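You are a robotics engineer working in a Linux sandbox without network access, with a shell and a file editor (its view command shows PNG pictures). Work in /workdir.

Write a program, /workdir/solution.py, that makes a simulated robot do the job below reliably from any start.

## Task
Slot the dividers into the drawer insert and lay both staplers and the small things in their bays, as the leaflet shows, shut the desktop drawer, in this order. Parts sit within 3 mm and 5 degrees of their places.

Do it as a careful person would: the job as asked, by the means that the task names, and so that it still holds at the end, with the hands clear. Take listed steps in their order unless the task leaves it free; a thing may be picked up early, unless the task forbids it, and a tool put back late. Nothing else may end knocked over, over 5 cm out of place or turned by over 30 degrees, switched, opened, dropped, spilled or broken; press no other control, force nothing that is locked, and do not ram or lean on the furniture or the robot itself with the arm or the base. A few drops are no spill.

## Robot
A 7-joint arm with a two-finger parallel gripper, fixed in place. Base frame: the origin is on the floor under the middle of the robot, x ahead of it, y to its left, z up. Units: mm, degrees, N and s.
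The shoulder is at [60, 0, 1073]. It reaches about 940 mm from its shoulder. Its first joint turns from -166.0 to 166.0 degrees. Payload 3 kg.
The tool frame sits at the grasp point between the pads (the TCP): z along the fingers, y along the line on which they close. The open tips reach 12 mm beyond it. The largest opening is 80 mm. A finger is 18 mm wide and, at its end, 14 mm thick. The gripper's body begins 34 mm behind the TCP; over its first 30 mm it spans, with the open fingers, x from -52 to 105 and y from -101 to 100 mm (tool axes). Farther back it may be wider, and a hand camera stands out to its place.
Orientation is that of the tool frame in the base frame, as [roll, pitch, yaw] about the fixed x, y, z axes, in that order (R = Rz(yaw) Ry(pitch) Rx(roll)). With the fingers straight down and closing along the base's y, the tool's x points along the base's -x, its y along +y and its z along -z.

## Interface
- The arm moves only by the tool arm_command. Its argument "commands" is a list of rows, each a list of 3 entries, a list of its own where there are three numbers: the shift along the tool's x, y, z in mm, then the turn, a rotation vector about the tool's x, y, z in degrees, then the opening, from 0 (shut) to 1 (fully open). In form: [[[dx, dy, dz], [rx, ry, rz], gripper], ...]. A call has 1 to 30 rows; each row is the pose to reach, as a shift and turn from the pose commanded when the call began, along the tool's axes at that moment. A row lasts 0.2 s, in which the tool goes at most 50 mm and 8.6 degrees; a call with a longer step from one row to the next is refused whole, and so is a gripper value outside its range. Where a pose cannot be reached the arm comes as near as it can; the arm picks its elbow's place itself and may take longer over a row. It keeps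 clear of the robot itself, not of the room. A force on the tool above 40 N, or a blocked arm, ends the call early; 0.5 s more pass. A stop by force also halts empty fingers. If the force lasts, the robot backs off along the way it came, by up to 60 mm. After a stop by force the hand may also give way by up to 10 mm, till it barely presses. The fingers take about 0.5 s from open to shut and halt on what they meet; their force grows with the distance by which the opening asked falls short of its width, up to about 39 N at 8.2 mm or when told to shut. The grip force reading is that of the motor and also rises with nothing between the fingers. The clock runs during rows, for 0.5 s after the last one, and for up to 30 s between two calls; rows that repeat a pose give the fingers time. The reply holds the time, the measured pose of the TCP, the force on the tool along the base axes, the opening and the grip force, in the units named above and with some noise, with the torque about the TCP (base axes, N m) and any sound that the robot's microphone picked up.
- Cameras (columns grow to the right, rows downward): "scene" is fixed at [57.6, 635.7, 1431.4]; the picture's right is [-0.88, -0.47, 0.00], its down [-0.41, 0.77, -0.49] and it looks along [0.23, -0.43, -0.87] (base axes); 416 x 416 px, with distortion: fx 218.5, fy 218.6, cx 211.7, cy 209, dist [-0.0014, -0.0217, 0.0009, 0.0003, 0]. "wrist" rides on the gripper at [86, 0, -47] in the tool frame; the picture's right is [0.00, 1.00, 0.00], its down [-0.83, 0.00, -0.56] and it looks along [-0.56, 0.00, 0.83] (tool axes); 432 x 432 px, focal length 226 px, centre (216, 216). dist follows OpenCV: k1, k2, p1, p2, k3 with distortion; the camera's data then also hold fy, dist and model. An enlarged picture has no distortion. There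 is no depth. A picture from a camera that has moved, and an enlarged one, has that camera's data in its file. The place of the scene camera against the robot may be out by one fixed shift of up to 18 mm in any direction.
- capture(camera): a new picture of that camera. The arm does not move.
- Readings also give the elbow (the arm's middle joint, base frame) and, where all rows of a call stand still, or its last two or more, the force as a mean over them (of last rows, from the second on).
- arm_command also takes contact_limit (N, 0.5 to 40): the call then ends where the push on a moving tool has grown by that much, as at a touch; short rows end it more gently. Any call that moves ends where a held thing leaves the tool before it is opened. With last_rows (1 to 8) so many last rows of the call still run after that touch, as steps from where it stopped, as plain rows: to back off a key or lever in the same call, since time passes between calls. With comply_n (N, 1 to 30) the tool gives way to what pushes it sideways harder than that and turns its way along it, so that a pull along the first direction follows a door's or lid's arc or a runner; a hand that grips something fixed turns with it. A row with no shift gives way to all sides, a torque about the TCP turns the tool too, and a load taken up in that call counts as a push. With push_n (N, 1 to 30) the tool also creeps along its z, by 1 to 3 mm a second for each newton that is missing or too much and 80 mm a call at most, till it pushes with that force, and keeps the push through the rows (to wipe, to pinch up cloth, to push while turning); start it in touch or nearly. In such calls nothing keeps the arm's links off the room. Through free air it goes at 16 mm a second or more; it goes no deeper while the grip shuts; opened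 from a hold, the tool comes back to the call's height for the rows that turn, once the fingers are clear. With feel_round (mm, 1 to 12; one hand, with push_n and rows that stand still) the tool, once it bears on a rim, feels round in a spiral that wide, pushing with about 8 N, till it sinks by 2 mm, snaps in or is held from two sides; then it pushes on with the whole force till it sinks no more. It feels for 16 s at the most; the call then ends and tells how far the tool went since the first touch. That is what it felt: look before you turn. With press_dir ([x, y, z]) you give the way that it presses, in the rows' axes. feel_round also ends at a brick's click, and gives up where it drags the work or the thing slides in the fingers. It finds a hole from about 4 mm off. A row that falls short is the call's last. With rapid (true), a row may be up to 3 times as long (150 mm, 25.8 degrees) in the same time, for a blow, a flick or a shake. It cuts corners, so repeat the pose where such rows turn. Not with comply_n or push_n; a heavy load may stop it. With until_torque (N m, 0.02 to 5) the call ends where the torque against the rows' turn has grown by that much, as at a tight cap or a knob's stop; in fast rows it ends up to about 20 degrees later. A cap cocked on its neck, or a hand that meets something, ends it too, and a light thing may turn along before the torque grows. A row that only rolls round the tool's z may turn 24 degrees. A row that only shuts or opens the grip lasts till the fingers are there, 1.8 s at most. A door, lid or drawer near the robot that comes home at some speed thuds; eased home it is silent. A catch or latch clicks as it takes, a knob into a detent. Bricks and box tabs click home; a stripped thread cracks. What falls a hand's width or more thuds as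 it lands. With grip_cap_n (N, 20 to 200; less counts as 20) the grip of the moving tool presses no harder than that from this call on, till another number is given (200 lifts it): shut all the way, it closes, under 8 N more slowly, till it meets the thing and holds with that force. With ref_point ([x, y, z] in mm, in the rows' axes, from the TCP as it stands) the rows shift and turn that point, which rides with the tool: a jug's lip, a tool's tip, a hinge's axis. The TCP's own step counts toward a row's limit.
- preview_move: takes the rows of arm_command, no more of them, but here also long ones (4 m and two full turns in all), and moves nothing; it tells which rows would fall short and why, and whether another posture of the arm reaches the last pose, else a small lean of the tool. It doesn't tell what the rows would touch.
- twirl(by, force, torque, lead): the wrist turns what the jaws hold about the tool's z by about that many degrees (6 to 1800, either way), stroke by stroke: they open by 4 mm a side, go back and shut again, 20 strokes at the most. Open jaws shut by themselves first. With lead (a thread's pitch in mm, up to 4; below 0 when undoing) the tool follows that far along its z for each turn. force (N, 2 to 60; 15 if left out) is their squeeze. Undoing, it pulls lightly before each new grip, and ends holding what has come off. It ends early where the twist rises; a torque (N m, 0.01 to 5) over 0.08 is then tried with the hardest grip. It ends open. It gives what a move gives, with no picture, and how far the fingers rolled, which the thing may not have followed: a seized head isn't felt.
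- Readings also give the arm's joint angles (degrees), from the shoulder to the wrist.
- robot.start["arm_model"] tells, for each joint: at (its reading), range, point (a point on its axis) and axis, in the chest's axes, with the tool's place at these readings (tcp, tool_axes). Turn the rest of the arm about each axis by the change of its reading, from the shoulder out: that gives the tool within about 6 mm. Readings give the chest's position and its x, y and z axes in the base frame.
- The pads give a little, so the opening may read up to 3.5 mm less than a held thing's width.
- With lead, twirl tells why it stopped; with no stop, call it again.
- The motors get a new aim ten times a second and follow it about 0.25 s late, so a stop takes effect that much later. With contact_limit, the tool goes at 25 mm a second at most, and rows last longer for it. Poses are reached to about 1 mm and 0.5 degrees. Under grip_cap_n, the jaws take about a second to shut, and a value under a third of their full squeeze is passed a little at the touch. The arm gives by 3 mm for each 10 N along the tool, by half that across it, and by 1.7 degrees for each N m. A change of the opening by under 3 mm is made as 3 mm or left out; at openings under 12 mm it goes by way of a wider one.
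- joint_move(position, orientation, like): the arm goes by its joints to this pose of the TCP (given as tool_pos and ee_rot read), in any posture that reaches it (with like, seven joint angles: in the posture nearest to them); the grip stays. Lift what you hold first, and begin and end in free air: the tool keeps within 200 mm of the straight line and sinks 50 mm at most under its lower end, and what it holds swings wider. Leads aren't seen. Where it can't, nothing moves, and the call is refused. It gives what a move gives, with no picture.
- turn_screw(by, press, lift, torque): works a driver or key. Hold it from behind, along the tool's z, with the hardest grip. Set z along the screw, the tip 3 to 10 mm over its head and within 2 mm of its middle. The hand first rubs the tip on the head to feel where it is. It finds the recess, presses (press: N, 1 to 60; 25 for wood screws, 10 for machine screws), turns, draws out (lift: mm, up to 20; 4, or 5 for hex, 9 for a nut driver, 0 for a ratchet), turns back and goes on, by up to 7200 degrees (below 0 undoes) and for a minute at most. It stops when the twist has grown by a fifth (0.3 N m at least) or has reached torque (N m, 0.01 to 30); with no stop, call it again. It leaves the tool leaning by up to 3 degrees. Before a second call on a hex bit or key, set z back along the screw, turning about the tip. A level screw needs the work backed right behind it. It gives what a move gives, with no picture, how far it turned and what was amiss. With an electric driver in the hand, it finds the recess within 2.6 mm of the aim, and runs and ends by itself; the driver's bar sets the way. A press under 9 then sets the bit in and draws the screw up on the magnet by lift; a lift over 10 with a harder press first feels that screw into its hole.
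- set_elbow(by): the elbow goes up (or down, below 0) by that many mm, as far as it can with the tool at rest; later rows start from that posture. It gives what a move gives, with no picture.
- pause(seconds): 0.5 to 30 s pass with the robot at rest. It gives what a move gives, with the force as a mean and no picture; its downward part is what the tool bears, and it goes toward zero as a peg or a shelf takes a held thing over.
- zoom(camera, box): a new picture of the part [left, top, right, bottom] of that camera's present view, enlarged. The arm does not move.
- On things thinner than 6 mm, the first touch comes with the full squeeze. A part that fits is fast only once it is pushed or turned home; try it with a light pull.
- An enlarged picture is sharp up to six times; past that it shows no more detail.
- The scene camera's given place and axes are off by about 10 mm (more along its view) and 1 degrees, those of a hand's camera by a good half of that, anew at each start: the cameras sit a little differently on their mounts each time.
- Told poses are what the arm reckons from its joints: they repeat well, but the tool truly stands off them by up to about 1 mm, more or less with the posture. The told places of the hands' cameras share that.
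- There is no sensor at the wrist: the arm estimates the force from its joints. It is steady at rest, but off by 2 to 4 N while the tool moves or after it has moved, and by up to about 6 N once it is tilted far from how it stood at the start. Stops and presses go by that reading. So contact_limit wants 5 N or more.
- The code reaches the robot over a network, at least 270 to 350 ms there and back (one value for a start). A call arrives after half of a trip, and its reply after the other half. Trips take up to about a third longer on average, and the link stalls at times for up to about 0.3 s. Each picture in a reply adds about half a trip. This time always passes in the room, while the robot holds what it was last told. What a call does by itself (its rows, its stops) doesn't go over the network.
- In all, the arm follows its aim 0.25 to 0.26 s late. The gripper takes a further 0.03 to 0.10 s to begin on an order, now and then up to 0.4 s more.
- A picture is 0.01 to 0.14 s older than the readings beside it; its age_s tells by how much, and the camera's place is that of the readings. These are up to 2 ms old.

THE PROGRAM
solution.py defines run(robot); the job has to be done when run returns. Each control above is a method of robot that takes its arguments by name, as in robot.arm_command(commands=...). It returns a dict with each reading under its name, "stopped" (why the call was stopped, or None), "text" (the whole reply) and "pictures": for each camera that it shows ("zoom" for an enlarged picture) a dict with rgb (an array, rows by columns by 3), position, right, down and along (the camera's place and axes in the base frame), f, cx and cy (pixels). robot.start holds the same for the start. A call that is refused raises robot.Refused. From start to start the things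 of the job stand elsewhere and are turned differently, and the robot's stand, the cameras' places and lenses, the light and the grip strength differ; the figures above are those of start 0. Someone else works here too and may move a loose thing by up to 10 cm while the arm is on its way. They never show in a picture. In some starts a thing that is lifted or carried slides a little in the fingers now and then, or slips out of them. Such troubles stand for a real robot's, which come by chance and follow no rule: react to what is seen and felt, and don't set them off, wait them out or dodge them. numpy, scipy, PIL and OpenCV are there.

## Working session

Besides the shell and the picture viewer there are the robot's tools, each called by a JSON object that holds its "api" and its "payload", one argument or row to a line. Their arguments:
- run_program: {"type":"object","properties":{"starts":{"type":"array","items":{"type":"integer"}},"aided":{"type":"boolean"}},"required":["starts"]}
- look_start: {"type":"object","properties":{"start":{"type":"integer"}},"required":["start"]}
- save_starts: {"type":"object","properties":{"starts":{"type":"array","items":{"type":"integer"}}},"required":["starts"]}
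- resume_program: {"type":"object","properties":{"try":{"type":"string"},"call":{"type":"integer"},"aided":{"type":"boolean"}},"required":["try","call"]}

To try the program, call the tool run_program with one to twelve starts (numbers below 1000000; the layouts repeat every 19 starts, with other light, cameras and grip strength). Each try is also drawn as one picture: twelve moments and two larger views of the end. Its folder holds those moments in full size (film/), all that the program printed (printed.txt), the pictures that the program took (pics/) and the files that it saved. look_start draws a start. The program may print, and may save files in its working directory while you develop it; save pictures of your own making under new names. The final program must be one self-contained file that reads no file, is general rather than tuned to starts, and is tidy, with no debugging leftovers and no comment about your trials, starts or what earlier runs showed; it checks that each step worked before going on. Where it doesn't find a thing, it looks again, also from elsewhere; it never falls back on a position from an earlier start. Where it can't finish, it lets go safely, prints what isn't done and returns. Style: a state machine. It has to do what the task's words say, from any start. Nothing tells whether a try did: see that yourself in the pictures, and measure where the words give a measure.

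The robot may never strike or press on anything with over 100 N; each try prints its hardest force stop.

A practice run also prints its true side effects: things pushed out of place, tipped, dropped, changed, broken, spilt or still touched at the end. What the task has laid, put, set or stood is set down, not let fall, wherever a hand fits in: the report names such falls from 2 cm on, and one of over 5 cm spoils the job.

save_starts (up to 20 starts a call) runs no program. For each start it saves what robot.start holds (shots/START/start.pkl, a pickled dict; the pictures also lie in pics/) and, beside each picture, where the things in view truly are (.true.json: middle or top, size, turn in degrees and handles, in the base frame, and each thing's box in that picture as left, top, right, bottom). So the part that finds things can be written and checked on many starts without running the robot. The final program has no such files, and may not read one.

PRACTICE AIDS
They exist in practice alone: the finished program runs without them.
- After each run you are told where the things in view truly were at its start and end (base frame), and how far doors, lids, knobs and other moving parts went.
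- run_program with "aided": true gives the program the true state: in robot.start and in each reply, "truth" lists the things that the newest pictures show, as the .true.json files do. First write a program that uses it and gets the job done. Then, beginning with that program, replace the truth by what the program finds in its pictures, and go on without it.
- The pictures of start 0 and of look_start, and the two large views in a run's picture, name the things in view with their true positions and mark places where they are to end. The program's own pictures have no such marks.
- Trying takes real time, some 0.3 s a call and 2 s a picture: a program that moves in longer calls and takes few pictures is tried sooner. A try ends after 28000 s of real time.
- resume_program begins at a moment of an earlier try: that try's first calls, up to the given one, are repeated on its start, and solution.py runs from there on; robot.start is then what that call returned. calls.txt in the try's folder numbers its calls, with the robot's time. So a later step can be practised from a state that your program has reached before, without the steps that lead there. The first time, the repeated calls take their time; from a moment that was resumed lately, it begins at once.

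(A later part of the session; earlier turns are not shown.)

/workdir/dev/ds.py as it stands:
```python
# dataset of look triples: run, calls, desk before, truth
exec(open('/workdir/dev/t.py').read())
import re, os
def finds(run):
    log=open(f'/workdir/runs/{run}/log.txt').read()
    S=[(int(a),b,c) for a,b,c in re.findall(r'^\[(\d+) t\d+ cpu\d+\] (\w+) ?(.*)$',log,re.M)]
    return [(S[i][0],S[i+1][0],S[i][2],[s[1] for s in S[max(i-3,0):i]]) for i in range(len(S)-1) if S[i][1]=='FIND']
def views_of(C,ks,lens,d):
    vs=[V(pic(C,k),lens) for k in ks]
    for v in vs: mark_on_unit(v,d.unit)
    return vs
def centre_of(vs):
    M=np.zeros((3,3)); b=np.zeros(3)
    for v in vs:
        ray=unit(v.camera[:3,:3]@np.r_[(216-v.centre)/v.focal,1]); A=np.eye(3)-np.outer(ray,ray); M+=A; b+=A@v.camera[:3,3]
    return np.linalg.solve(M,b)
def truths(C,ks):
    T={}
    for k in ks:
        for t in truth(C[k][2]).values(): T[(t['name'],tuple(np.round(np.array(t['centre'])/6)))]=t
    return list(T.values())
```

{"api": "run_program", "payload": {
  "starts": [57,58,59,60,61,62,63,68,72,74],
  "aided": true
}}

```text
start 57: the program ran to its end; ended at 1087 s after 491 calls; force stops 0; side effects: none; picture: runs/026_start57/film.png
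truly, at the start (base frame, mm): plain divider middle [140.0, 727.0, 766.0], turned -59.0 degrees; plain divider middle [177.0, 666.0, 766.0], turned -59.0 degrees; notched divider middle [196.0, 635.0, 766.0], turned -59.0 degrees; short divider middle [160.0, 697.0, 766.0], turned -59.0 degrees; red stapler middle [559.0, 354.0, 773.0], turned 135.0 degrees; blue stapler middle [573.0, 270.0, 773.0], turned -48.0 degrees; yellow staple refill middle [641.0, 149.0, 758.0], turned 61.0 degrees; green staple remover middle [729.0, 223.0, 762.0], turned 41.0 degrees; orange tape roll middle [730.0, 310.0, 757.0], turned -45.0 degrees; desktop drawer middle [358.0, 485.0, 777.0], slid to 200.0 (shut 0.0, open 200.0); drawer insert middle [394.0, 521.0, 776.0], turned -45.0 degrees; desktop drawer unit middle [541.0, 668.0, 792.0], turned -45.0 degrees; divider rack middle [168.0, 681.0, 750.0], turned -59.0 degrees; stationery board middle [615.0, 297.0, 744.0], turned -45.0 degrees
truly, at the end (base frame, mm): plain divider middle [485.0, 714.0, 781.0], turned -45.0 degrees; plain divider middle [533.0, 664.0, 781.0], turned 134.0 degrees; notched divider middle [583.0, 613.0, 781.0], turned 135.0 degrees; short divider middle [584.0, 611.0, 781.0], turned -136.0 degrees; red stapler middle [457.0, 740.0, 788.0], turned 135.0 degrees; blue stapler middle [509.0, 689.0, 788.0], turned 135.0 degrees; yellow staple refill middle [525.0, 605.0, 774.0], turned -46.0 degrees; green staple remover middle [592.0, 672.0, 780.0], turned -46.0 degrees; orange tape roll middle [574.0, 552.0, 772.0], turned -46.0 degrees; desktop drawer middle [499.0, 626.0, 777.0], slid to -0.0 (shut 0.0, open 200.0); desktop drawer unit middle [541.0, 668.0, 792.0], turned -45.0 degrees;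 drawer insert middle [535.0, 663.0, 776.0], turned -45.0 degrees; divider rack middle [168.0, 680.0, 750.0], turned -60.0 degrees; stationery board middle [615.0, 297.0, 744.0], turned -45.0 degrees; drawer leaflet middle [686.0, 867.0, 873.0], turned -41.0 degrees
truly, parts that move: desktop drawer slides from 0 (shut) to 200 (open) mm: 200 at the start, -0 to 200 on the way, -0 at the end

start 58: the program ran to its end; ended at 1030 s after 495 calls; force stops 0; side effects: none; picture: runs/026_start58/film.png
truly, at the start (base frame, mm): plain divider middle [76.0, 671.0, 766.0], turned -41.0 degrees; plain divider middle [130.0, 623.0, 766.0], turned -41.0 degrees; notched divider middle [157.0, 599.0, 766.0], turned -41.0 degrees; short divider middle [104.0, 648.0, 766.0], turned -41.0 degrees; red stapler middle [523.0, 318.0, 773.0], turned 135.0 degrees; blue stapler middle [574.0, 267.0, 773.0], turned 135.0 degrees; yellow staple refill middle [556.0, 122.0, 759.0], turned 83.0 degrees; green staple remover middle [633.0, 213.0, 765.0], turned -45.0 degrees; orange tape roll middle [682.0, 142.0, 749.0], turned 109.0 degrees; desktop drawer middle [322.0, 450.0, 777.0], slid to 200.0 (shut 0.0, open 200.0); drawer insert middle [358.0, 486.0, 776.0], turned -45.0 degrees
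truly, at the end (base frame, mm): plain divider middle [449.0, 678.0, 781.0], turned -45.0 degrees; plain divider middle [498.0, 629.0, 781.0], turned -45.0 degrees; notched divider middle [549.0, 578.0, 781.0], turned -45.0 degrees; short divider middle [550.0, 577.0, 781.0], turned -135.0 degrees; red stapler middle [423.0, 704.0, 788.0], turned 135.0 degrees; blue stapler middle [474.0, 654.0, 788.0], turned 135.0 degrees; yellow staple refill middle [490.0, 570.0, 774.0], turned -45.0 degrees; green staple remover middle [557.0, 637.0, 780.0], turned -45.0 degrees; orange tape roll middle [541.0, 518.0, 772.0], turned 138.0 degrees; desktop drawer middle [464.0, 591.0, 777.0], slid to -0.0 (shut 0.0, open 200.0); desktop drawer unit middle [505.0, 633.0, 792.0], turned -45.0 degrees; drawer insert middle [499.0, 627.0, 776.0], turned -45.0 degrees; divider rack middle [116.0, 635.0, 750.0], turned -41.0 degrees; stationery board middle [580.0, 262.0, 744.0], turned -45.0 degrees; drawer leaflet middle [708.0, 791.0, 873.0], turned -44.0 degrees
truly, parts that move: desktop drawer slides from 0 (shut) to 200 (open) mm: 200 at the start, -0 to 200 on the way, -0 at the end

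start 59: the program ran to its end; ended at 1232 s after 585 calls; force stops 0; side effects: none; picture: runs/026_start59/film.png
truly, at the start (base frame, mm): plain divider middle [597.0, 323.0, 766.0], turned -90.0 degrees; plain divider middle [596.0, 251.0, 766.0], turned -90.0 degrees; notched divider middle [596.0, 215.0, 766.0], turned -90.0 degrees; short divider middle [598.0, 287.0, 766.0], turned -90.0 degrees; red stapler middle [645.0, -245.0, 773.0], turned 90.0 degrees; blue stapler middle [645.0, -317.0, 773.0], turned 90.0 degrees; yellow staple refill middle [573.0, -418.0, 759.0], turned 21.0 degrees; green staple remover middle [670.0, -390.0, 765.0], turned 32.0 degrees; orange tape roll middle [700.0, -483.0, 749.0], turned -114.0 degrees; desktop drawer middle [596.0, -10.0, 777.0], slid to 200.0 (shut 0.0, open 200.0); divider rack middle [596.0, 269.0, 750.0], turned -90.0 degrees; drawer insert middle [647.0, -10.0, 776.0], turned -90.0 degrees
truly, at the end (base frame, mm): plain divider middle [845.0, 60.0, 781.0], turned -90.0 degrees; plain divider middle [845.0, -10.0, 781.0], turned -90.0 degrees; notched divider middle [845.0, -82.0, 781.0], turned -90.0 degrees; short divider middle [845.0, -83.0, 781.0], turned 180.0 degrees; red stapler middle [847.0, 96.0, 788.0], turned 89.0 degrees; blue stapler middle [846.0, 25.0, 788.0], turned 89.0 degrees; yellow staple refill middle [799.0, -46.0, 774.0], turned -90.0 degrees; green staple remover middle [894.0, -47.0, 780.0], turned -92.0 degrees; orange tape roll middle [798.0, -121.0, 772.0], turned -54.0 degrees; desktop drawer middle [796.0, -10.0, 777.0], slid to -0.0 (shut 0.0, open 200.0); desktop drawer unit middle [855.0, -10.0, 792.0], turned -90.0 degrees; drawer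 insert middle [845.0, -12.0, 776.0], turned -90.0 degrees; divider rack middle [597.0, 269.0, 750.0], turned -91.0 degrees; stationery board middle [645.0, -325.0, 744.0], turned -90.0 degrees; drawer leaflet middle [1103.0, 16.0, 873.0], turned -88.0 degrees
truly, parts that move: desktop drawer slides from 0 (shut) to 200 (open) mm: 200 at the start, -0 to 200 on the way, -0 at the end

start 60: the program ran to its end; ended at 1043 s after 495 calls; force stops 0; side effects: none; picture: runs/026_start60/film.png
truly, at the start (base frame, mm): plain divider middle [225.0, 606.0, 766.0], turned -52.0 degrees; plain divider middle [270.0, 549.0, 766.0], turned -52.0 degrees; notched divider middle [292.0, 521.0, 766.0], turned -52.0 degrees; short divider middle [248.0, 579.0, 766.0], turned -52.0 degrees; red stapler middle [665.0, 248.0, 773.0], turned 135.0 degrees; blue stapler middle [716.0, 197.0, 773.0], turned 135.0 degrees; yellow staple refill middle [717.0, 93.0, 759.0], turned -150.0 degrees; green staple remover middle [802.0, 112.0, 765.0], turned -67.0 degrees; orange tape roll middle [836.0, 204.0, 757.0], turned -45.0 degrees; desktop drawer middle [464.0, 379.0, 777.0], slid to 200.0 (shut 0.0, open 200.0); stationery board middle [721.0, 191.0, 744.0], turned -45.0 degrees
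truly, at the end (base frame, mm): plain divider middle [592.0, 606.0, 781.0], turned -45.0 degrees; plain divider middle [641.0, 557.0, 781.0], turned 135.0 degrees; notched divider middle [692.0, 506.0, 781.0], turned 135.0 degrees; short divider middle [693.0, 505.0, 781.0], turned -135.0 degrees; red stapler middle [566.0, 632.0, 788.0], turned 135.0 degrees; blue stapler middle [617.0, 581.0, 788.0], turned 135.0 degrees; yellow staple refill middle [633.0, 498.0, 774.0], turned -45.0 degrees; green staple remover middle [701.0, 565.0, 780.0], turned -45.0 degrees; orange tape roll middle [686.0, 445.0, 772.0], turned 131.0 degrees; desktop drawer middle [605.0, 520.0, 777.0], slid to -0.0 (shut 0.0, open 200.0); desktop drawer unit middle [647.0, 562.0, 792.0], turned -45.0 degrees; drawer insert middle [643.0, 556.0, 776.0], turned -45.0 degrees; divider rack middle [259.0, 563.0, 750.0], turned -51.0 degrees; stationery board middle [721.0, 191.0, 744.0], turned -45.0 degrees; drawer leaflet middle [856.0, 693.0, 873.0], turned -46.0 degrees
truly, parts that move: desktop drawer slides from 0 (shut) to 200 (open) mm: 200 at the start, -0 to 200 on the way, -0 at the end

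start 61: the program ran to its end; ended at 1160 s after 529 calls; force stops 0; side effects: none; picture: runs/026_start61/film.png
truly, at the start (base frame, mm): plain divider middle [180.0, 770.0, 766.0], turned -40.0 degrees; plain divider middle [235.0, 723.0, 766.0], turned -40.0 degrees; notched divider middle [263.0, 700.0, 766.0], turned -40.0 degrees; short divider middle [209.0, 748.0, 766.0], turned -40.0 degrees; red stapler middle [559.0, 354.0, 773.0], turned 135.0 degrees; blue stapler middle [610.0, 303.0, 773.0], turned 135.0 degrees; yellow staple refill middle [771.0, 310.0, 759.0], turned -106.0 degrees; green staple remover middle [665.0, 274.0, 765.0], turned 141.0 degrees; orange tape roll middle [733.0, 226.0, 754.0], turned -138.0 degrees; desktop drawer middle [358.0, 485.0, 777.0], slid to 200.0 (shut 0.0, open 200.0); drawer insert middle [394.0, 521.0, 776.0], turned -45.0 degrees; desktop drawer unit middle [541.0, 668.0, 792.0], turned -45.0 degrees; stationery board middle [615.0, 297.0, 744.0], turned -45.0 degrees
truly, at the end (base frame, mm): plain divider middle [483.0, 712.0, 781.0], turned -45.0 degrees; plain divider middle [533.0, 663.0, 781.0], turned -45.0 degrees; notched divider middle [584.0, 612.0, 781.0], turned -45.0 degrees; short divider middle [585.0, 611.0, 781.0], turned -135.0 degrees; red stapler middle [457.0, 737.0, 788.0], turned 135.0 degrees; blue stapler middle [508.0, 688.0, 788.0], turned 135.0 degrees; yellow staple refill middle [525.0, 604.0, 774.0], turned -45.0 degrees; green staple remover middle [591.0, 671.0, 780.0], turned -45.0 degrees; orange tape roll middle [576.0, 553.0, 772.0], turned 160.0 degrees; desktop drawer middle [499.0, 626.0, 777.0], slid to -0.0 (shut 0.0, open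 200.0); desktop drawer unit middle [541.0, 668.0, 792.0], turned -45.0 degrees; drawer insert middle [534.0, 661.0, 776.0], turned -45.0 degrees; divider rack middle [224.0, 733.0, 750.0], turned -40.0 degrees; stationery board middle [615.0, 297.0, 744.0], turned -45.0 degrees; drawer leaflet middle [767.0, 792.0, 873.0], turned -47.0 degrees
truly, parts that move: desktop drawer slides from 0 (shut) to 200 (open) mm: 200 at the start, -0 to 200 on the way, -0 at the end

start 62: the program ran to its end; ended at 1288 s after 581 calls; force stops 0; side effects: none; picture: runs/026_start62/film.png
truly, at the start (base frame, mm): plain divider middle [110.0, 689.0, 766.0], turned -50.0 degrees; plain divider middle [156.0, 634.0, 766.0], turned -50.0 degrees; notched divider middle [179.0, 607.0, 766.0], turned -50.0 degrees; short divider middle [134.0, 663.0, 766.0], turned -50.0 degrees; red stapler middle [523.0, 318.0, 773.0], turned 135.0 degrees; blue stapler middle [574.0, 267.0, 773.0], turned 135.0 degrees; yellow staple refill middle [599.0, 107.0, 757.0], turned 114.0 degrees; green staple remover middle [693.0, 180.0, 762.0], turned -5.0 degrees; orange tape roll middle [694.0, 274.0, 757.0], turned -45.0 degrees; desktop drawer middle [322.0, 450.0, 777.0], slid to 200.0 (shut 0.0, open 200.0); divider rack middle [144.0, 648.0, 750.0], turned -50.0 degrees; drawer insert middle [358.0, 486.0, 776.0], turned -45.0 degrees
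truly, at the end (base frame, mm): plain divider middle [501.0, 628.0, 781.0], turned -45.0 degrees; notched divider middle [551.0, 578.0, 781.0], turned -45.0 degrees; short divider middle [553.0, 577.0, 781.0], turned -135.0 degrees; blue stapler middle [475.0, 652.0, 788.0], turned 135.0 degrees; yellow staple refill middle [492.0, 568.0, 774.0], turned -44.0 degrees; green staple remover middle [561.0, 638.0, 780.0], turned -45.0 degrees; desktop drawer middle [464.0, 591.0, 777.0], slid to -0.0 (shut 0.0, open 200.0); desktop drawer unit middle [505.0, 633.0, 792.0], turned -45.0 degrees; drawer insert middle [502.0, 627.0, 776.0], turned -45.0 degrees; divider rack middle [144.0, 648.0, 750.0], turned -50.0 degrees; stationery board middle [580.0, 262.0, 744.0], turned -45.0 degrees; drawer leaflet middle [664.0, 815.0, 873.0], turned -42.0 degrees
truly, parts that move: desktop drawer slides from 0 (shut) to 200 (open) mm: 200 at the start, -0 to 200 on the way, -0 at the end

start 63: the program ran to its end; ended at 1355 s after 638 calls; force stops 0; side effects: none; picture: runs/026_start63/film.png
truly, at the start (base frame, mm): plain divider middle [303.0, 680.0, 766.0], turned -50.0 degrees; plain divider middle [349.0, 624.0, 766.0], turned -50.0 degrees; notched divider middle [372.0, 597.0, 766.0], turned -50.0 degrees; short divider middle [327.0, 653.0, 766.0], turned -50.0 degrees; red stapler middle [700.0, 283.0, 773.0], turned 135.0 degrees; blue stapler middle [751.0, 232.0, 773.0], turned 135.0 degrees; yellow staple refill middle [745.0, 89.0, 759.0], turned 93.0 degrees; green staple remover middle [841.0, 135.0, 764.0], turned -104.0 degrees; orange tape roll middle [877.0, 209.0, 757.0], turned -64.0 degrees; desktop drawer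 middle [499.0, 414.0, 777.0], slid to 200.0 (shut 0.0, open 200.0)
truly, at the end (base frame, mm): plain divider middle [627.0, 642.0, 781.0], turned -45.0 degrees; plain divider middle [677.0, 593.0, 781.0], turned -45.0 degrees; notched divider middle [727.0, 542.0, 781.0], turned -45.0 degrees; short divider middle [728.0, 540.0, 781.0], turned -134.0 degrees; red stapler middle [600.0, 667.0, 788.0], turned 135.0 degrees; blue stapler middle [651.0, 617.0, 788.0], turned 135.0 degrees; yellow staple refill middle [669.0, 533.0, 774.0], turned -44.0 degrees; green staple remover middle [736.0, 601.0, 780.0], turned -46.0 degrees; orange tape roll middle [720.0, 481.0, 772.0], turned 85.0 degrees; desktop drawer middle [640.0, 556.0, 777.0], slid to -0.0 (shut 0.0, open 200.0); desktop drawer unit middle [682.0, 598.0, 792.0], turned -45.0 degrees; drawer insert middle [678.0, 591.0, 776.0], turned -45.0 degrees; divider rack middle [338.0, 638.0, 750.0], turned -50.0 degrees; stationery board middle [757.0, 226.0, 744.0], turned -45.0 degrees; drawer leaflet middle [881.0, 745.0, 873.0], turned -44.0 degrees
truly, parts that move: desktop drawer slides from 0 (shut) to 200 (open) mm: 200 at the start, -0 to 200 on the way, -0 at the end

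start 68: the program ran to its end; ended at 1199 s after 543 calls; force stops 0; side effects: none; picture: runs/026_start68/film.png
truly, at the start (base frame, mm): plain divider middle [288.0, 730.0, 766.0], turned -49.0 degrees; plain divider middle [335.0, 675.0, 766.0], turned -49.0 degrees; notched divider middle [359.0, 648.0, 766.0], turned -49.0 degrees; short divider middle [313.0, 703.0, 766.0], turned -49.0 degrees; red stapler middle [665.0, 318.0, 773.0], turned 135.0 degrees; blue stapler middle [737.0, 305.0, 773.0], turned -54.0 degrees; yellow staple refill middle [728.0, 172.0, 759.0], turned -96.0 degrees; green staple remover middle [816.0, 138.0, 757.0], turned 55.0 degrees; orange tape roll middle [787.0, 244.0, 757.0], turned -11.0 degrees; desktop drawer middle [464.0, 450.0, 777.0], slid to 200.0 (shut 0.0, open 200.0); divider rack middle [323.0, 689.0, 750.0], turned -49.0 degrees; drawer insert middle [500.0, 486.0, 776.0], turned -45.0 degrees
truly, at the end (base frame, mm): plain divider middle [591.0, 679.0, 781.0], turned -45.0 degrees; plain divider middle [640.0, 629.0, 781.0], turned -45.0 degrees; notched divider middle [690.0, 578.0, 781.0], turned -45.0 degrees; short divider middle [691.0, 577.0, 781.0], turned -136.0 degrees; red stapler middle [565.0, 705.0, 788.0], turned 135.0 degrees; blue stapler middle [616.0, 655.0, 788.0], turned 135.0 degrees; yellow staple refill middle [631.0, 570.0, 774.0], turned -45.0 degrees; green staple remover middle [699.0, 638.0, 780.0], turned -45.0 degrees; orange tape roll middle [682.0, 516.0, 772.0], turned -5.0 degrees; desktop drawer middle [605.0, 591.0, 777.0], slid to -0.0 (shut 0.0, open 200.0); desktop drawer unit middle [647.0, 633.0, 792.0], turned -45.0 degrees;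 drawer insert middle [641.0, 628.0, 776.0], turned -45.0 degrees; divider rack middle [324.0, 689.0, 750.0], turned -49.0 degrees; stationery board middle [721.0, 262.0, 744.0], turned -45.0 degrees; drawer leaflet middle [787.0, 837.0, 873.0], turned -47.0 degrees
truly, parts that move: desktop drawer slides from 0 (shut) to 200 (open) mm: 200 at the start, -0 to 200 on the way, -0 at the end

start 72: the program ran to its end; ended at 1112 s after 512 calls; force stops 0; side effects: none; picture: runs/026_start72/film.png
truly, at the start (base frame, mm): plain divider middle [218.0, 799.0, 766.0], turned -50.0 degrees; plain divider middle [264.0, 744.0, 766.0], turned -50.0 degrees; notched divider middle [288.0, 716.0, 766.0], turned -50.0 degrees; short divider middle [242.0, 772.0, 766.0], turned -50.0 degrees; red stapler middle [594.0, 389.0, 773.0], turned 135.0 degrees; blue stapler middle [716.0, 471.0, 769.0], turned 46.0 degrees; yellow staple refill middle [593.0, 221.0, 759.0], turned -164.0 degrees; green staple remover middle [658.0, 277.0, 765.0], turned -146.0 degrees; orange tape roll middle [765.0, 345.0, 757.0], turned -45.0 degrees; desktop drawer middle [393.0, 520.0, 777.0], slid to 200.0 (shut 0.0, open 200.0); stationery board middle [651.0, 332.0, 744.0], turned -45.0 degrees
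truly, at the end (base frame, mm): plain divider middle [518.0, 749.0, 781.0], turned -45.0 degrees; plain divider middle [568.0, 700.0, 781.0], turned -45.0 degrees; notched divider middle [618.0, 649.0, 781.0], turned -45.0 degrees; short divider middle [619.0, 647.0, 781.0], turned -135.0 degrees; red stapler middle [493.0, 776.0, 788.0], turned 134.0 degrees; blue stapler middle [544.0, 725.0, 788.0], turned 134.0 degrees; yellow staple refill middle [559.0, 640.0, 774.0], turned -45.0 degrees; green staple remover middle [627.0, 708.0, 780.0], turned -45.0 degrees; orange tape roll middle [610.0, 589.0, 772.0], turned 92.0 degrees; desktop drawer middle [534.0, 662.0, 777.0], slid to -0.0 (shut 0.0, open 200.0); desktop drawer unit middle [576.0, 704.0, 792.0], turned -45.0 degrees; drawer insert middle [569.0, 698.0, 776.0], turned -45.0 degrees; divider rack middle [253.0, 758.0, 750.0], turned -50.0 degrees; stationery board middle [650.0, 332.0, 744.0], turned -45.0 degrees; drawer leaflet middle [768.0, 868.0, 873.0], turned -44.0 degrees
truly, parts that move: desktop drawer slides from 0 (shut) to 200 (open) mm: 200 at the start, -0 to 200 on the way, -0 at the end

start 74: the program ran to its end; ended at 1429 s after 710 calls; force stops 0; side effects: none; picture: runs/026_start74/film.png
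truly, at the start (base frame, mm): plain divider middle [246.0, 697.0, 766.0], turned -32.0 degrees; plain divider middle [307.0, 659.0, 766.0], turned -32.0 degrees; notched divider middle [338.0, 640.0, 766.0], turned -32.0 degrees; short divider middle [278.0, 680.0, 766.0], turned -32.0 degrees; red stapler middle [665.0, 318.0, 773.0], turned 135.0 degrees; blue stapler middle [736.0, 299.0, 773.0], turned -34.0 degrees; yellow staple refill middle [714.0, 107.0, 759.0], turned 47.0 degrees; green staple remover middle [771.0, 191.0, 765.0], turned -39.0 degrees; orange tape roll middle [836.0, 274.0, 757.0], turned -45.0 degrees; desktop drawer middle [464.0, 450.0, 777.0], slid to 200.0 (shut 0.0, open 200.0)
truly, at the end (base frame, mm): plain divider middle [449.0, 535.0, 781.0], turned -45.0 degrees; plain divider middle [499.0, 486.0, 781.0], turned -45.0 degrees; notched divider middle [550.0, 436.0, 781.0], turned -45.0 degrees; short divider middle [551.0, 434.0, 781.0], turned -135.0 degrees; red stapler middle [579.0, 294.0, 763.0], turned 131.0 degrees; blue stapler middle [475.0, 511.0, 788.0], turned 135.0 degrees; yellow staple refill middle [491.0, 427.0, 774.0], turned -45.0 degrees; green staple remover middle [558.0, 495.0, 780.0], turned -44.0 degrees; orange tape roll middle [544.0, 375.0, 772.0], turned -56.0 degrees; desktop drawer middle [464.0, 450.0, 777.0], slid to 200.0 (shut 0.0, open 200.0); stationery board middle [721.0, 262.0, 744.0], turned -45.0 degrees; drawer insert middle [500.0, 484.0, 776.0], turned -45.0 degrees; desktop drawer unit middle [647.0, 633.0, 792.0], turned -45.0 degrees
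truly, parts that move: desktop drawer slides from 0 (shut) to 200 (open) mm: 200 at the start, 200 to 200 on the way, 200 at the end
```

```bash
cd /workdir && python3 dev/ev.py 026 | cut -c1-260; cat dev/sl.sh; cat dev/ev.py | head -60
```

```text
026_start57 t1087 OK 0.4 0.6 0.3 0.3 1.5 1.1 1.3 1.4 0.6 | takes 14 nudges 0 thuds 4
      LAY (red stapler): it left the fingers
      LAY (blue stapler): it left the fingers
      LAY (orange tape roll): it left the fingers
      LAY (green staple remover): it left the fingers
      LAY (yellow staple refill): it left the fingers
026_start58 t1030 OK 0.6 0.6 0.9 0.2 0.6 0.6 1.6 0.7 0.3 | takes 14 nudges 0 thuds 4
      LAY (red stapler): it left the fingers
      TAKE (blue stapler): it left the fingers
      LAY (orange tape roll): it left the fingers
      LAY (green staple remover): it left the fingers
      LAY (yellow staple refill): it left the fingers
026_start59 t1232 OK 0.6 0.0 0.4 0.8 0.7 0.6 2.1 1.1 1.9 | takes 15 nudges 1 thuds 2
      SLOT (second plain divider): the divider did not go down its slots
      SLOT (notched divider): the divider did not go down its slots
      LAY (red stapler): it left the fingers
      LAY (blue stapler): it left the fingers
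      LAY (orange tape roll): it left the fingers
      TAKE (green staple remover): it left the fingers
      TAKE (yellow staple refill): it left the fingers
026_start60 t1042 OK 0.5 0.6 0.2 0.2 0.6 1.4 1.2 1.5 0.3 | takes 15 nudges 0 thuds 3
      LAY (red stapler): it left the fingers
      TAKE (blue stapler): it left the fingers
      LAY (orange tape roll): it left the fingers
      TAKE (green staple remover): it left the fingers
      LAY (yellow staple refill): it left the fingers
026_start61 t1160 OK 0.4 0.7 0.8 0.4 1.1 0.6 1.8 0.8 0.8 | takes 15 nudges 0 thuds 1
      TAKE (red stapler): it left the fingers
      LAY (blue stapler): it left the fingers
      LAY (orange tape roll): it left the fingers
      TAKE (orange tape roll): the fingers closed to 0.0 mm instead of 48 mm
      TAKE (green staple remover): it left the fingers
      LAY (yellow staple refill): it left the fingers
026_start62 t1288 OK 0.7 0.6 1.0 0.7 1.7 2.2 2.8 1.5 1.5 | takes 17 nudges 1 thuds 2
      LAY (red stapler): it left the fingers
      LAY (blue stapler): it left the fingers
      TAKE (orange tape roll): it left the fingers
      TAKE (green staple remover): it left the fingers
      TAKE (yellow staple refill): it left the fingers
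      TAKE (yellow staple refill): the fingers closed to 0.0 mm instead of 36 mm
      TAKE (yellow staple refill): it left the fingers
026_start63 t1355 OK 0.5 0.6 0.3 0.8 1.4 1.2 1.7 1.8 1.2 | takes 21 nudges 0 thuds 3
      SQUARE (notched divider): it left the fingers
      LAY (red stapler): it left the fingers
      TAKE (blue stapler): it left the fingers
      LAY (blue stapler): it left the fingers
      LAY (orange tape roll): it left the fingers
      TAKE (green staple remover): the fingers closed to 0.0 mm instead of 28 mm
      TAKE (green staple remover): it left the fingers
      LAY (green staple remover): it left the fingers
      TAKE (green staple remover): it left the fingers
      LAY (yellow staple refill): it left the fingers
026_start68 t1199 OK 0.5 0.7 1.1 0.2 1.4 0.7 1.0 1.5 0.9 | takes 16 nudges 0 thuds 5
      SQUARE (short divider): it left the fingers
      LAY (red stapler): it left the fingers
      LAY (blue stapler): it left the fingers
      LAY (orange tape roll): it left the fingers
      TAKE (green staple remover): it left the fingers
      LAY (yellow staple refill): it left the fingers
026_start72 t1112 OK 0.8 0.7 0.1 0.1 0.8 1.1 0.6 0.9 1.0 | takes 14 nudges 1 thuds 3
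      LAY (red stapler): it left the fingers
      TAKE (blue stapler): it left the fingers
      LAY (orange tape roll): it left the fingers
      LAY (green staple remover): it left the fingers
      LAY (yellow staple refill): it left the fingers
026_start74 t1428 FAIL 0.6 0.7 1.1 0.1 309.7 1.8 0.9 1.2 0.7 | takes 13 nudges 9 thuds 1
      LAY (red stapler): it left the fingers
      The red stapler leaves no room for the fingers.
      LAY (blue stapler): it left the fingers
      LAY (orange tape roll): it left the fingers
      TAKE (green staple remover): it left the fingers
      TAKE (yellow staple refill): it left the fingers
      The red stapler does not get into its place.
      Not done: the red stapler is not in its place; the drawer is not shut.
#!/bin/sh
# compact story of a run
grep -E "INJ|^[A-Z]+ \(|^The|^Not|Trace|Error|seen|carry|stroke|left the tool|let go" runs/$1/log.txt | sed -E 's/ +/ /g; s/ misfit.*//; s/tcp in part //; s/ spin.*drop/ drop/; s/ divider//; s/\] yaw/]/g; s/ \[[0-9.]+, [0-9.]+\]$//; s/ F \[.*//' | cut -c1-130
exec(open('/workdir/dev/t.py').read())
import re
for pat in sys.argv[1:]:
  for path in sorted(glob.glob(f'/workdir/runs/{pat}*'),key=lambda p:int(p.split('start')[-1].split('_')[0])):
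    r=path.split('/')[-1]; C=calls(r); log=open(path+'/log.txt').read()
    reps=[c[2] for c in C if c[2].get('pictures') and 'truth' in c[2]]
    out=[]
    if reps:
        rep=max(reps[-5:],key=lambda r:len(truth(r))); T=truth(rep); t=T.get('drawer insert')
        lens,d=state_at(r,10**6)
        if t:
            I=shift(*t['centre'][:2])@pose(d.insert[:3,:3])
            for p in make_parts():
                c=[x for x in T.values() if p.name.endswith(x['name'])]
                if not c: out.append('?'); continue
                e=min((apply(inv(I),x['centre'])-p.place[:3,3] for x in c),key=norm); out.append('%.1f'%norm(e))
    tr=[l for l in log.split('\n') if re.match(r'[A-Z]+ \(|The|Not done|Traceback',l)]
    print(r,'t%.0f'%[c[2]['clock'] for c in C if 'clock' in c[2]][-1],'OK' if 'All parts' in log else 'FAIL',' '.join(out),'| takes',log.count('] TAKE'),'nudges',log.count('] NUDGE'),'thuds',log.count('thud'))
    last=None
    for l in tr:
        if l!=last: print('     ',l[:110])
        last=l
```

```bash
cd /workdir && dev/sl.sh 026_start74 | grep -n -i -E "red|stroke|INJ" | head -50; echo; grep -n -B22 -A3 "did not go down" runs/026_start59/log.txt | cut -c1-170 | head -80
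```

```text
19: INJECTED drop at [110. -4.1 908.3] -90.4 tilt 170.1
20:LAY (red stapler): it left the fingers
22: stroke True [196.9 -7.2 794. ] 111.0 tilt 180.0 -> [214.5 2.1 794. ] 111.0 tilt 180.0 6
24: stroke True [195.4 -0.5 794. ] 112.5 tilt 180.0 -> [216. 2.9 794. ] 112.5 tilt 180.0 6
26: stroke True [195. 3.3 794.2] 113.4 tilt 180.0 -> [215.6 7. 794.2] 113.4 tilt 180.0 6
28: stroke True [194.1 6. 794.2] -95.9 tilt 180.0 -> [215.8 -56.5 794.2] -95.9 tilt 180.0 17
30: stroke True [184.7 -17.9 792.6] 115.9 tilt 180.0 -> [211.6 22.3 792.6] 115.9 tilt 180.0 13
32:The red stapler leaves no room for the fingers.
35: INJECTED drop at [298.6 37.7 876.6] 101.1 tilt 170.0
43: INJECTED drop at [311.1 49.5 900. ] -176.9 tilt 174.3
49: stroke True [111.1 -47.1 794. ] -89.6 tilt 180.0 -> [108.8 -47.5 794. ] -89.6 tilt 180.0 1
53: INJECTED drop at [399.9 -18.7 800.4] 96.2 tilt 170.0
61: INJECTED drop at [ 418.6 -116.4 797.1] 2.1 tilt 180.0
68: stroke True [190.2 24.5 801.2] 108.1 tilt 180.0 -> [207.3 23.8 801.2] 108.1 tilt 180.0 5
70: stroke True [188.3 16.3 793.8] 96.9 tilt 180.0 -> [215.4 -40.9 793.8] 96.9 tilt 180.0 15
72: stroke True [190.6 -42. 799.3] -129.5 tilt 165.9 -> [ 230.1 -136.1 799.3] -129.5 tilt 165.9 20
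74:The red stapler does not get into its place.
75: stroke True [190.6 -42. 799.3] -129.5 tilt 165.9 -> [ 230.1 -136.1 799.3] -129.5 tilt 165.9 20
77:The red stapler does not get into its place.
78: stroke True [190.6 -42. 799.3] -129.5 tilt 165.9 -> [ 230.1 -136.1 799.3] -129.5 tilt 165.9 20
79:Not done: the red stapler is not in its place; the drawer is not shut.

36-   let go at [-71.8   0.5 780.8] F [0.4 0.5 2.3] w 4.1
37-   hold [  0.  -10.4   9.8] w 11.8 F [ 0.1  0.9 -0.7]
38-[51 t99 cpu4] CHECK first plain divider
39-   insert [ 0.9 -0.5  0. ] yaw -0.5 tilt 0.0 | TRUE [ -0.7  -0.8 776. ] yaw -0.5 tilt 0 [759.0, 793.0]
40-[55 t103 cpu6] FIND first plain divider
41-      fit_divider first plain divider support 1.00 n 448 (0.1s)
42-   seen [-71.1   0.1 781. ] yaw -0.5 tilt 0.0 | TRUE [-72.7  -0.4 781. ] yaw -0.5 tilt 0 [763.0, 799.0] misfit [0. 0.]
43-[61 t116 cpu6] CHOOSE first plain divider
44-[61 t116 cpu6] FIND second plain divider
45-      fit_divider second plain divider support 1.00 n 379 (0.1s)
46-      fit_divider notched divider support 0.98 n 390 (0.0s)
47-      fit_divider short divider support 1.00 n 282 (0.0s)
48-   seen [-261.6  -52.4  766.2] yaw -0.6 tilt 0.2 | TRUE [-262.3  -54.   766. ] yaw -0.5 tilt 0 [748.0, 784.0] misfit [266.    0.2]
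49-[67 t128 cpu6] PLAN second plain divider
50-      plan_fitting ok (0.1s)
51-   carry final True tcp in part [ -0.  -11.2  10.3] depth 20.0 open 20.0 w 4.0 lean 15 -> 15 spin -67 -> -40 drop 0
52-[67 t128 cpu6] TAKE second plain divider
53-   hold [ -0.  -11.3   9.8] w 4.1 F [-0.4  0.8  0.1]
54-[73 t142 cpu6] SQUARE second plain divider
55-   hold [ -0.  -11.3  10.2] w 4.1 F [0.4 0.  1.5]
56-[77 t154 cpu6] SLOT second plain divider
57-      fit_held_end -0.2000000000003581 (0.0s)
58:SLOT (second plain divider): the divider did not go down its slots
59-   hold [ -0.  -11.1  10.2] w 4.1 F [1.1 0.9 1.1]
60-[94 t182 cpu6] RECOVER second plain divider
61-[99 t188 cpu8] SQUARE second plain divider
--
64-      fit_held_end 0.19999999999964757 (0.0s)
65-   let go at [ -1.6   0.1 781.1] F [-0.9  3.5  4.9] w 4.1
66-   hold [ -0.  -11.3   9.3] w 11.8 F [-0.1  1.7 -1. ]
67-[117 t227 cpu8] CHECK second plain divider
68-   insert [0.7 0.2 0. ] yaw -0.7 tilt 0.0 | TRUE [ -0.7  -0.8 776. ] yaw -0.5 tilt 0 [759.0, 793.0]
69-[121 t230 cpu10] FIND second plain divider
70-      fit_divider second plain divider support 1.00 n 449 (0.1s)
71-   seen [ -1.3   0.3 781. ] yaw -0.7 tilt 0.0 | TRUE [ -2.7  -0.8 781. ] yaw -0.5 tilt 0 [763.0, 799.0] misfit [0. 0.]
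72-[127 t244 cpu10] CHOOSE second plain divider
73-[127 t244 cpu10] FIND notched divider
74-      fit_divider notched divider support 0.98 n 390 (0.1s)
75-      fit_divider short divider support 1.00 n 282 (0.0s)
76-   seen [-225.5  -52.7  766.1] yaw -0.6 tilt 0.2 | TRUE [-226.3  -53.7  766. ] yaw -0.5 tilt 0 [748.0, 784.0] misfit [301.2   0.2]
77-[133 t255 cpu10] PLAN notched divider
78-      plan_fitting ok (0.1s)
79-   carry final True tcp in part [ -0.  -11.2  10.3] depth 20.0 open 20.0 w 4.0 lean 15 -> 15 spin -63 -> -33 drop 0
80-[133 t255 cpu10] TAKE notched divider
81-   hold [ -0.  -11.1  10.6] w 4.1 F [-0.1  2.8  0.6]
82-[139 t270 cpu10] SQUARE notched divider
83-   hold [ -0.  -11.1  11.1] w 4.1 F [-0.4  1.3  0.5]
84-[143 t282 cpu10] SLOT notched divider
85-      fit_held_end 0.09999999999965326 (0.0s)
86:SLOT (notched divider): the divider did not go down its slots
87-   hold [ -0.  -11.2  11.1] w 4.1 F [-0.9  1.2  1.3]
88-[160 t309 cpu10] RECOVER notched divider
89-[165 t315 cpu12] SQUARE notched divider
```

View /workdir/runs/026_start74/film.png

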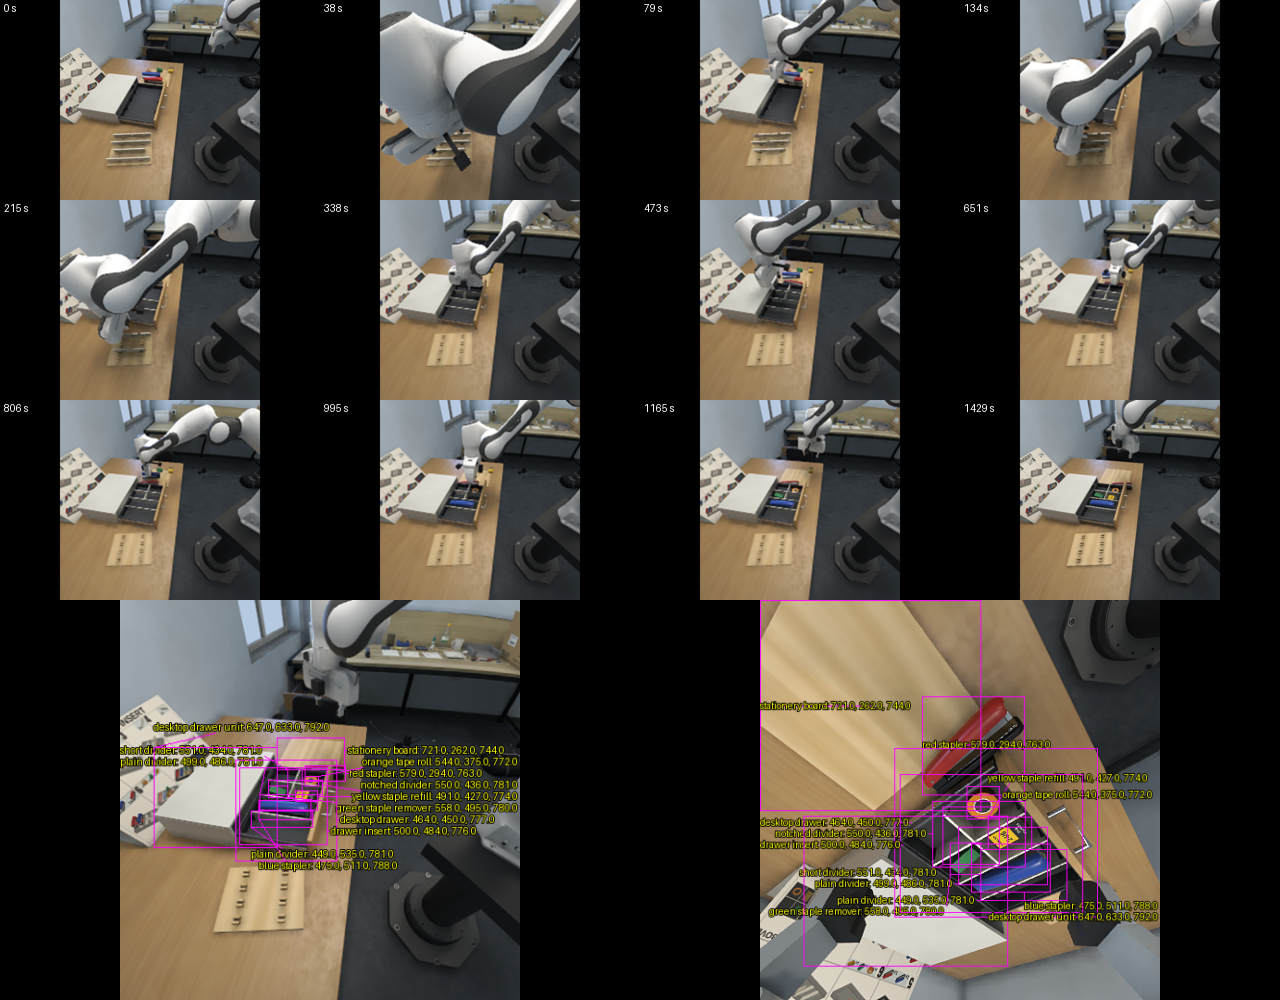

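```bash
cd /workdir && awk '/INJECTED drop at \[110/{f=1} f' runs/026_start74/log.txt | grep -E "red|seen|plan_|stroke" | cut -c1-190 | head -48; cat tmp/pl.py
```

```text
LAY (red stapler): it left the fingers
[233 t463 cpu19] RECOVER red stapler
[234 t465 cpu19] CHECK red stapler
[238 t473 cpu21] FIND red stapler
      fit_thing red stapler support 0.42 share 0.66 free tilt 64 level ratio 0.458 (0.1s)
      fit_thing red stapler support 0.66 share 0.79 free tilt 75 level ratio 0.901 (0.1s)
   seen [196.9  -7.2 764.7] yaw 171.0 tilt 79.8 | TRUE [198.2  -8.2 764. ] yaw 173.9 tilt 77 [740.0, 788.0] misfit [305.3  80.1]
[250 t498 cpu22] PLAN red stapler
      plan_fitting none (0.5s)
      plan_drag none (0.0s)
      plan_parking none (0.8s)
      plan_shift ok (0.3s)
   stroke True [196.9  -7.2 794. ] yaw 111.0 tilt 180.0 -> [214.5   2.1 794. ] yaw 111.0 tilt 180.0 6
[250 t498 cpu24] NUDGE red stapler
[262 t521 cpu24] CHECK red stapler
[266 t526 cpu27] FIND red stapler
      fit_thing red stapler support 0.66 share 0.81 free tilt 72 level ratio 0.895 (0.1s)
   seen [195.4  -0.5 764.6] yaw 172.5 tilt 78.7 | TRUE [196.1  -1.8 764. ] yaw 174.9 tilt 77 [740.0, 788.0] misfit [304.  79.]
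[272 t541 cpu27] PLAN red stapler
      plan_fitting none (0.4s)
      plan_drag none (0.0s)
      plan_parking none (0.6s)
      plan_shift ok (0.3s)
   stroke True [195.4  -0.5 794. ] yaw 112.5 tilt 180.0 -> [216.    2.9 794. ] yaw 112.5 tilt 180.0 6
[272 t541 cpu29] NUDGE red stapler
[284 t561 cpu29] CHECK red stapler
[288 t566 cpu31] FIND red stapler
      fit_thing red stapler support 0.58 share 0.81 free tilt 73 level ratio 0.897 (0.1s)
   seen [195.    3.3 764.9] yaw 173.4 tilt 78.5 | TRUE [196.1   2.4 764. ] yaw 175.9 tilt 77 [740.0, 788.0] misfit [303.4  78.7]
[294 t581 cpu32] PLAN red stapler
      plan_fitting none (0.5s)
      plan_drag none (0.0s)
      plan_parking none (0.8s)
      plan_shift ok (0.4s)
   stroke True [195.    3.3 794.2] yaw 113.4 tilt 180.0 -> [215.6   7.  794.2] yaw 113.4 tilt 180.0 6
[294 t581 cpu33] NUDGE red stapler
[306 t602 cpu33] CHECK red stapler
[310 t607 cpu36] FIND red stapler
      fit_thing red stapler support 0.65 share 0.81 free tilt 73 level ratio 0.889 (0.1s)
   seen [194.1   6.  764.9] yaw 174.1 tilt 79.1 | TRUE [194.7   5.2 764. ] yaw 176.9 tilt 77 [740.0, 788.0] misfit [302.6  79.2]
[316 t622 cpu36] PLAN red stapler
      plan_fitting none (0.4s)
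      plan_drag none (0.0s)
      plan_parking none (0.6s)
      plan_shift ok (0.4s)
   stroke True [194.1   6.  794.2] yaw -95.9 tilt 180.0 -> [215.8 -56.5 794.2] yaw -95.9 tilt 180.0 17
[316 t622 cpu38] NUDGE red stapler
[339 t658 cpu38] CHECK red stapler
exec(open('/workdir/dev/ds.py').read())
for a in sys.argv[1:]:
    run,n,i=a.split(':'); lens,d=state_at(run,int(n)); p=d.parts[int(i)]; print(a,fmt(d,p.pose),'liftable',d.liftable(p,p.pose))
    for f in (plan_fitting,plan_parking): print('  ',f.__name__,cfmt(f(p,d)))
    s=plan_shift(p,d); print('   shift',s and (s.on_top,fmt(d,s.start),fmt(d,s.path[-1]@s.start)))
```

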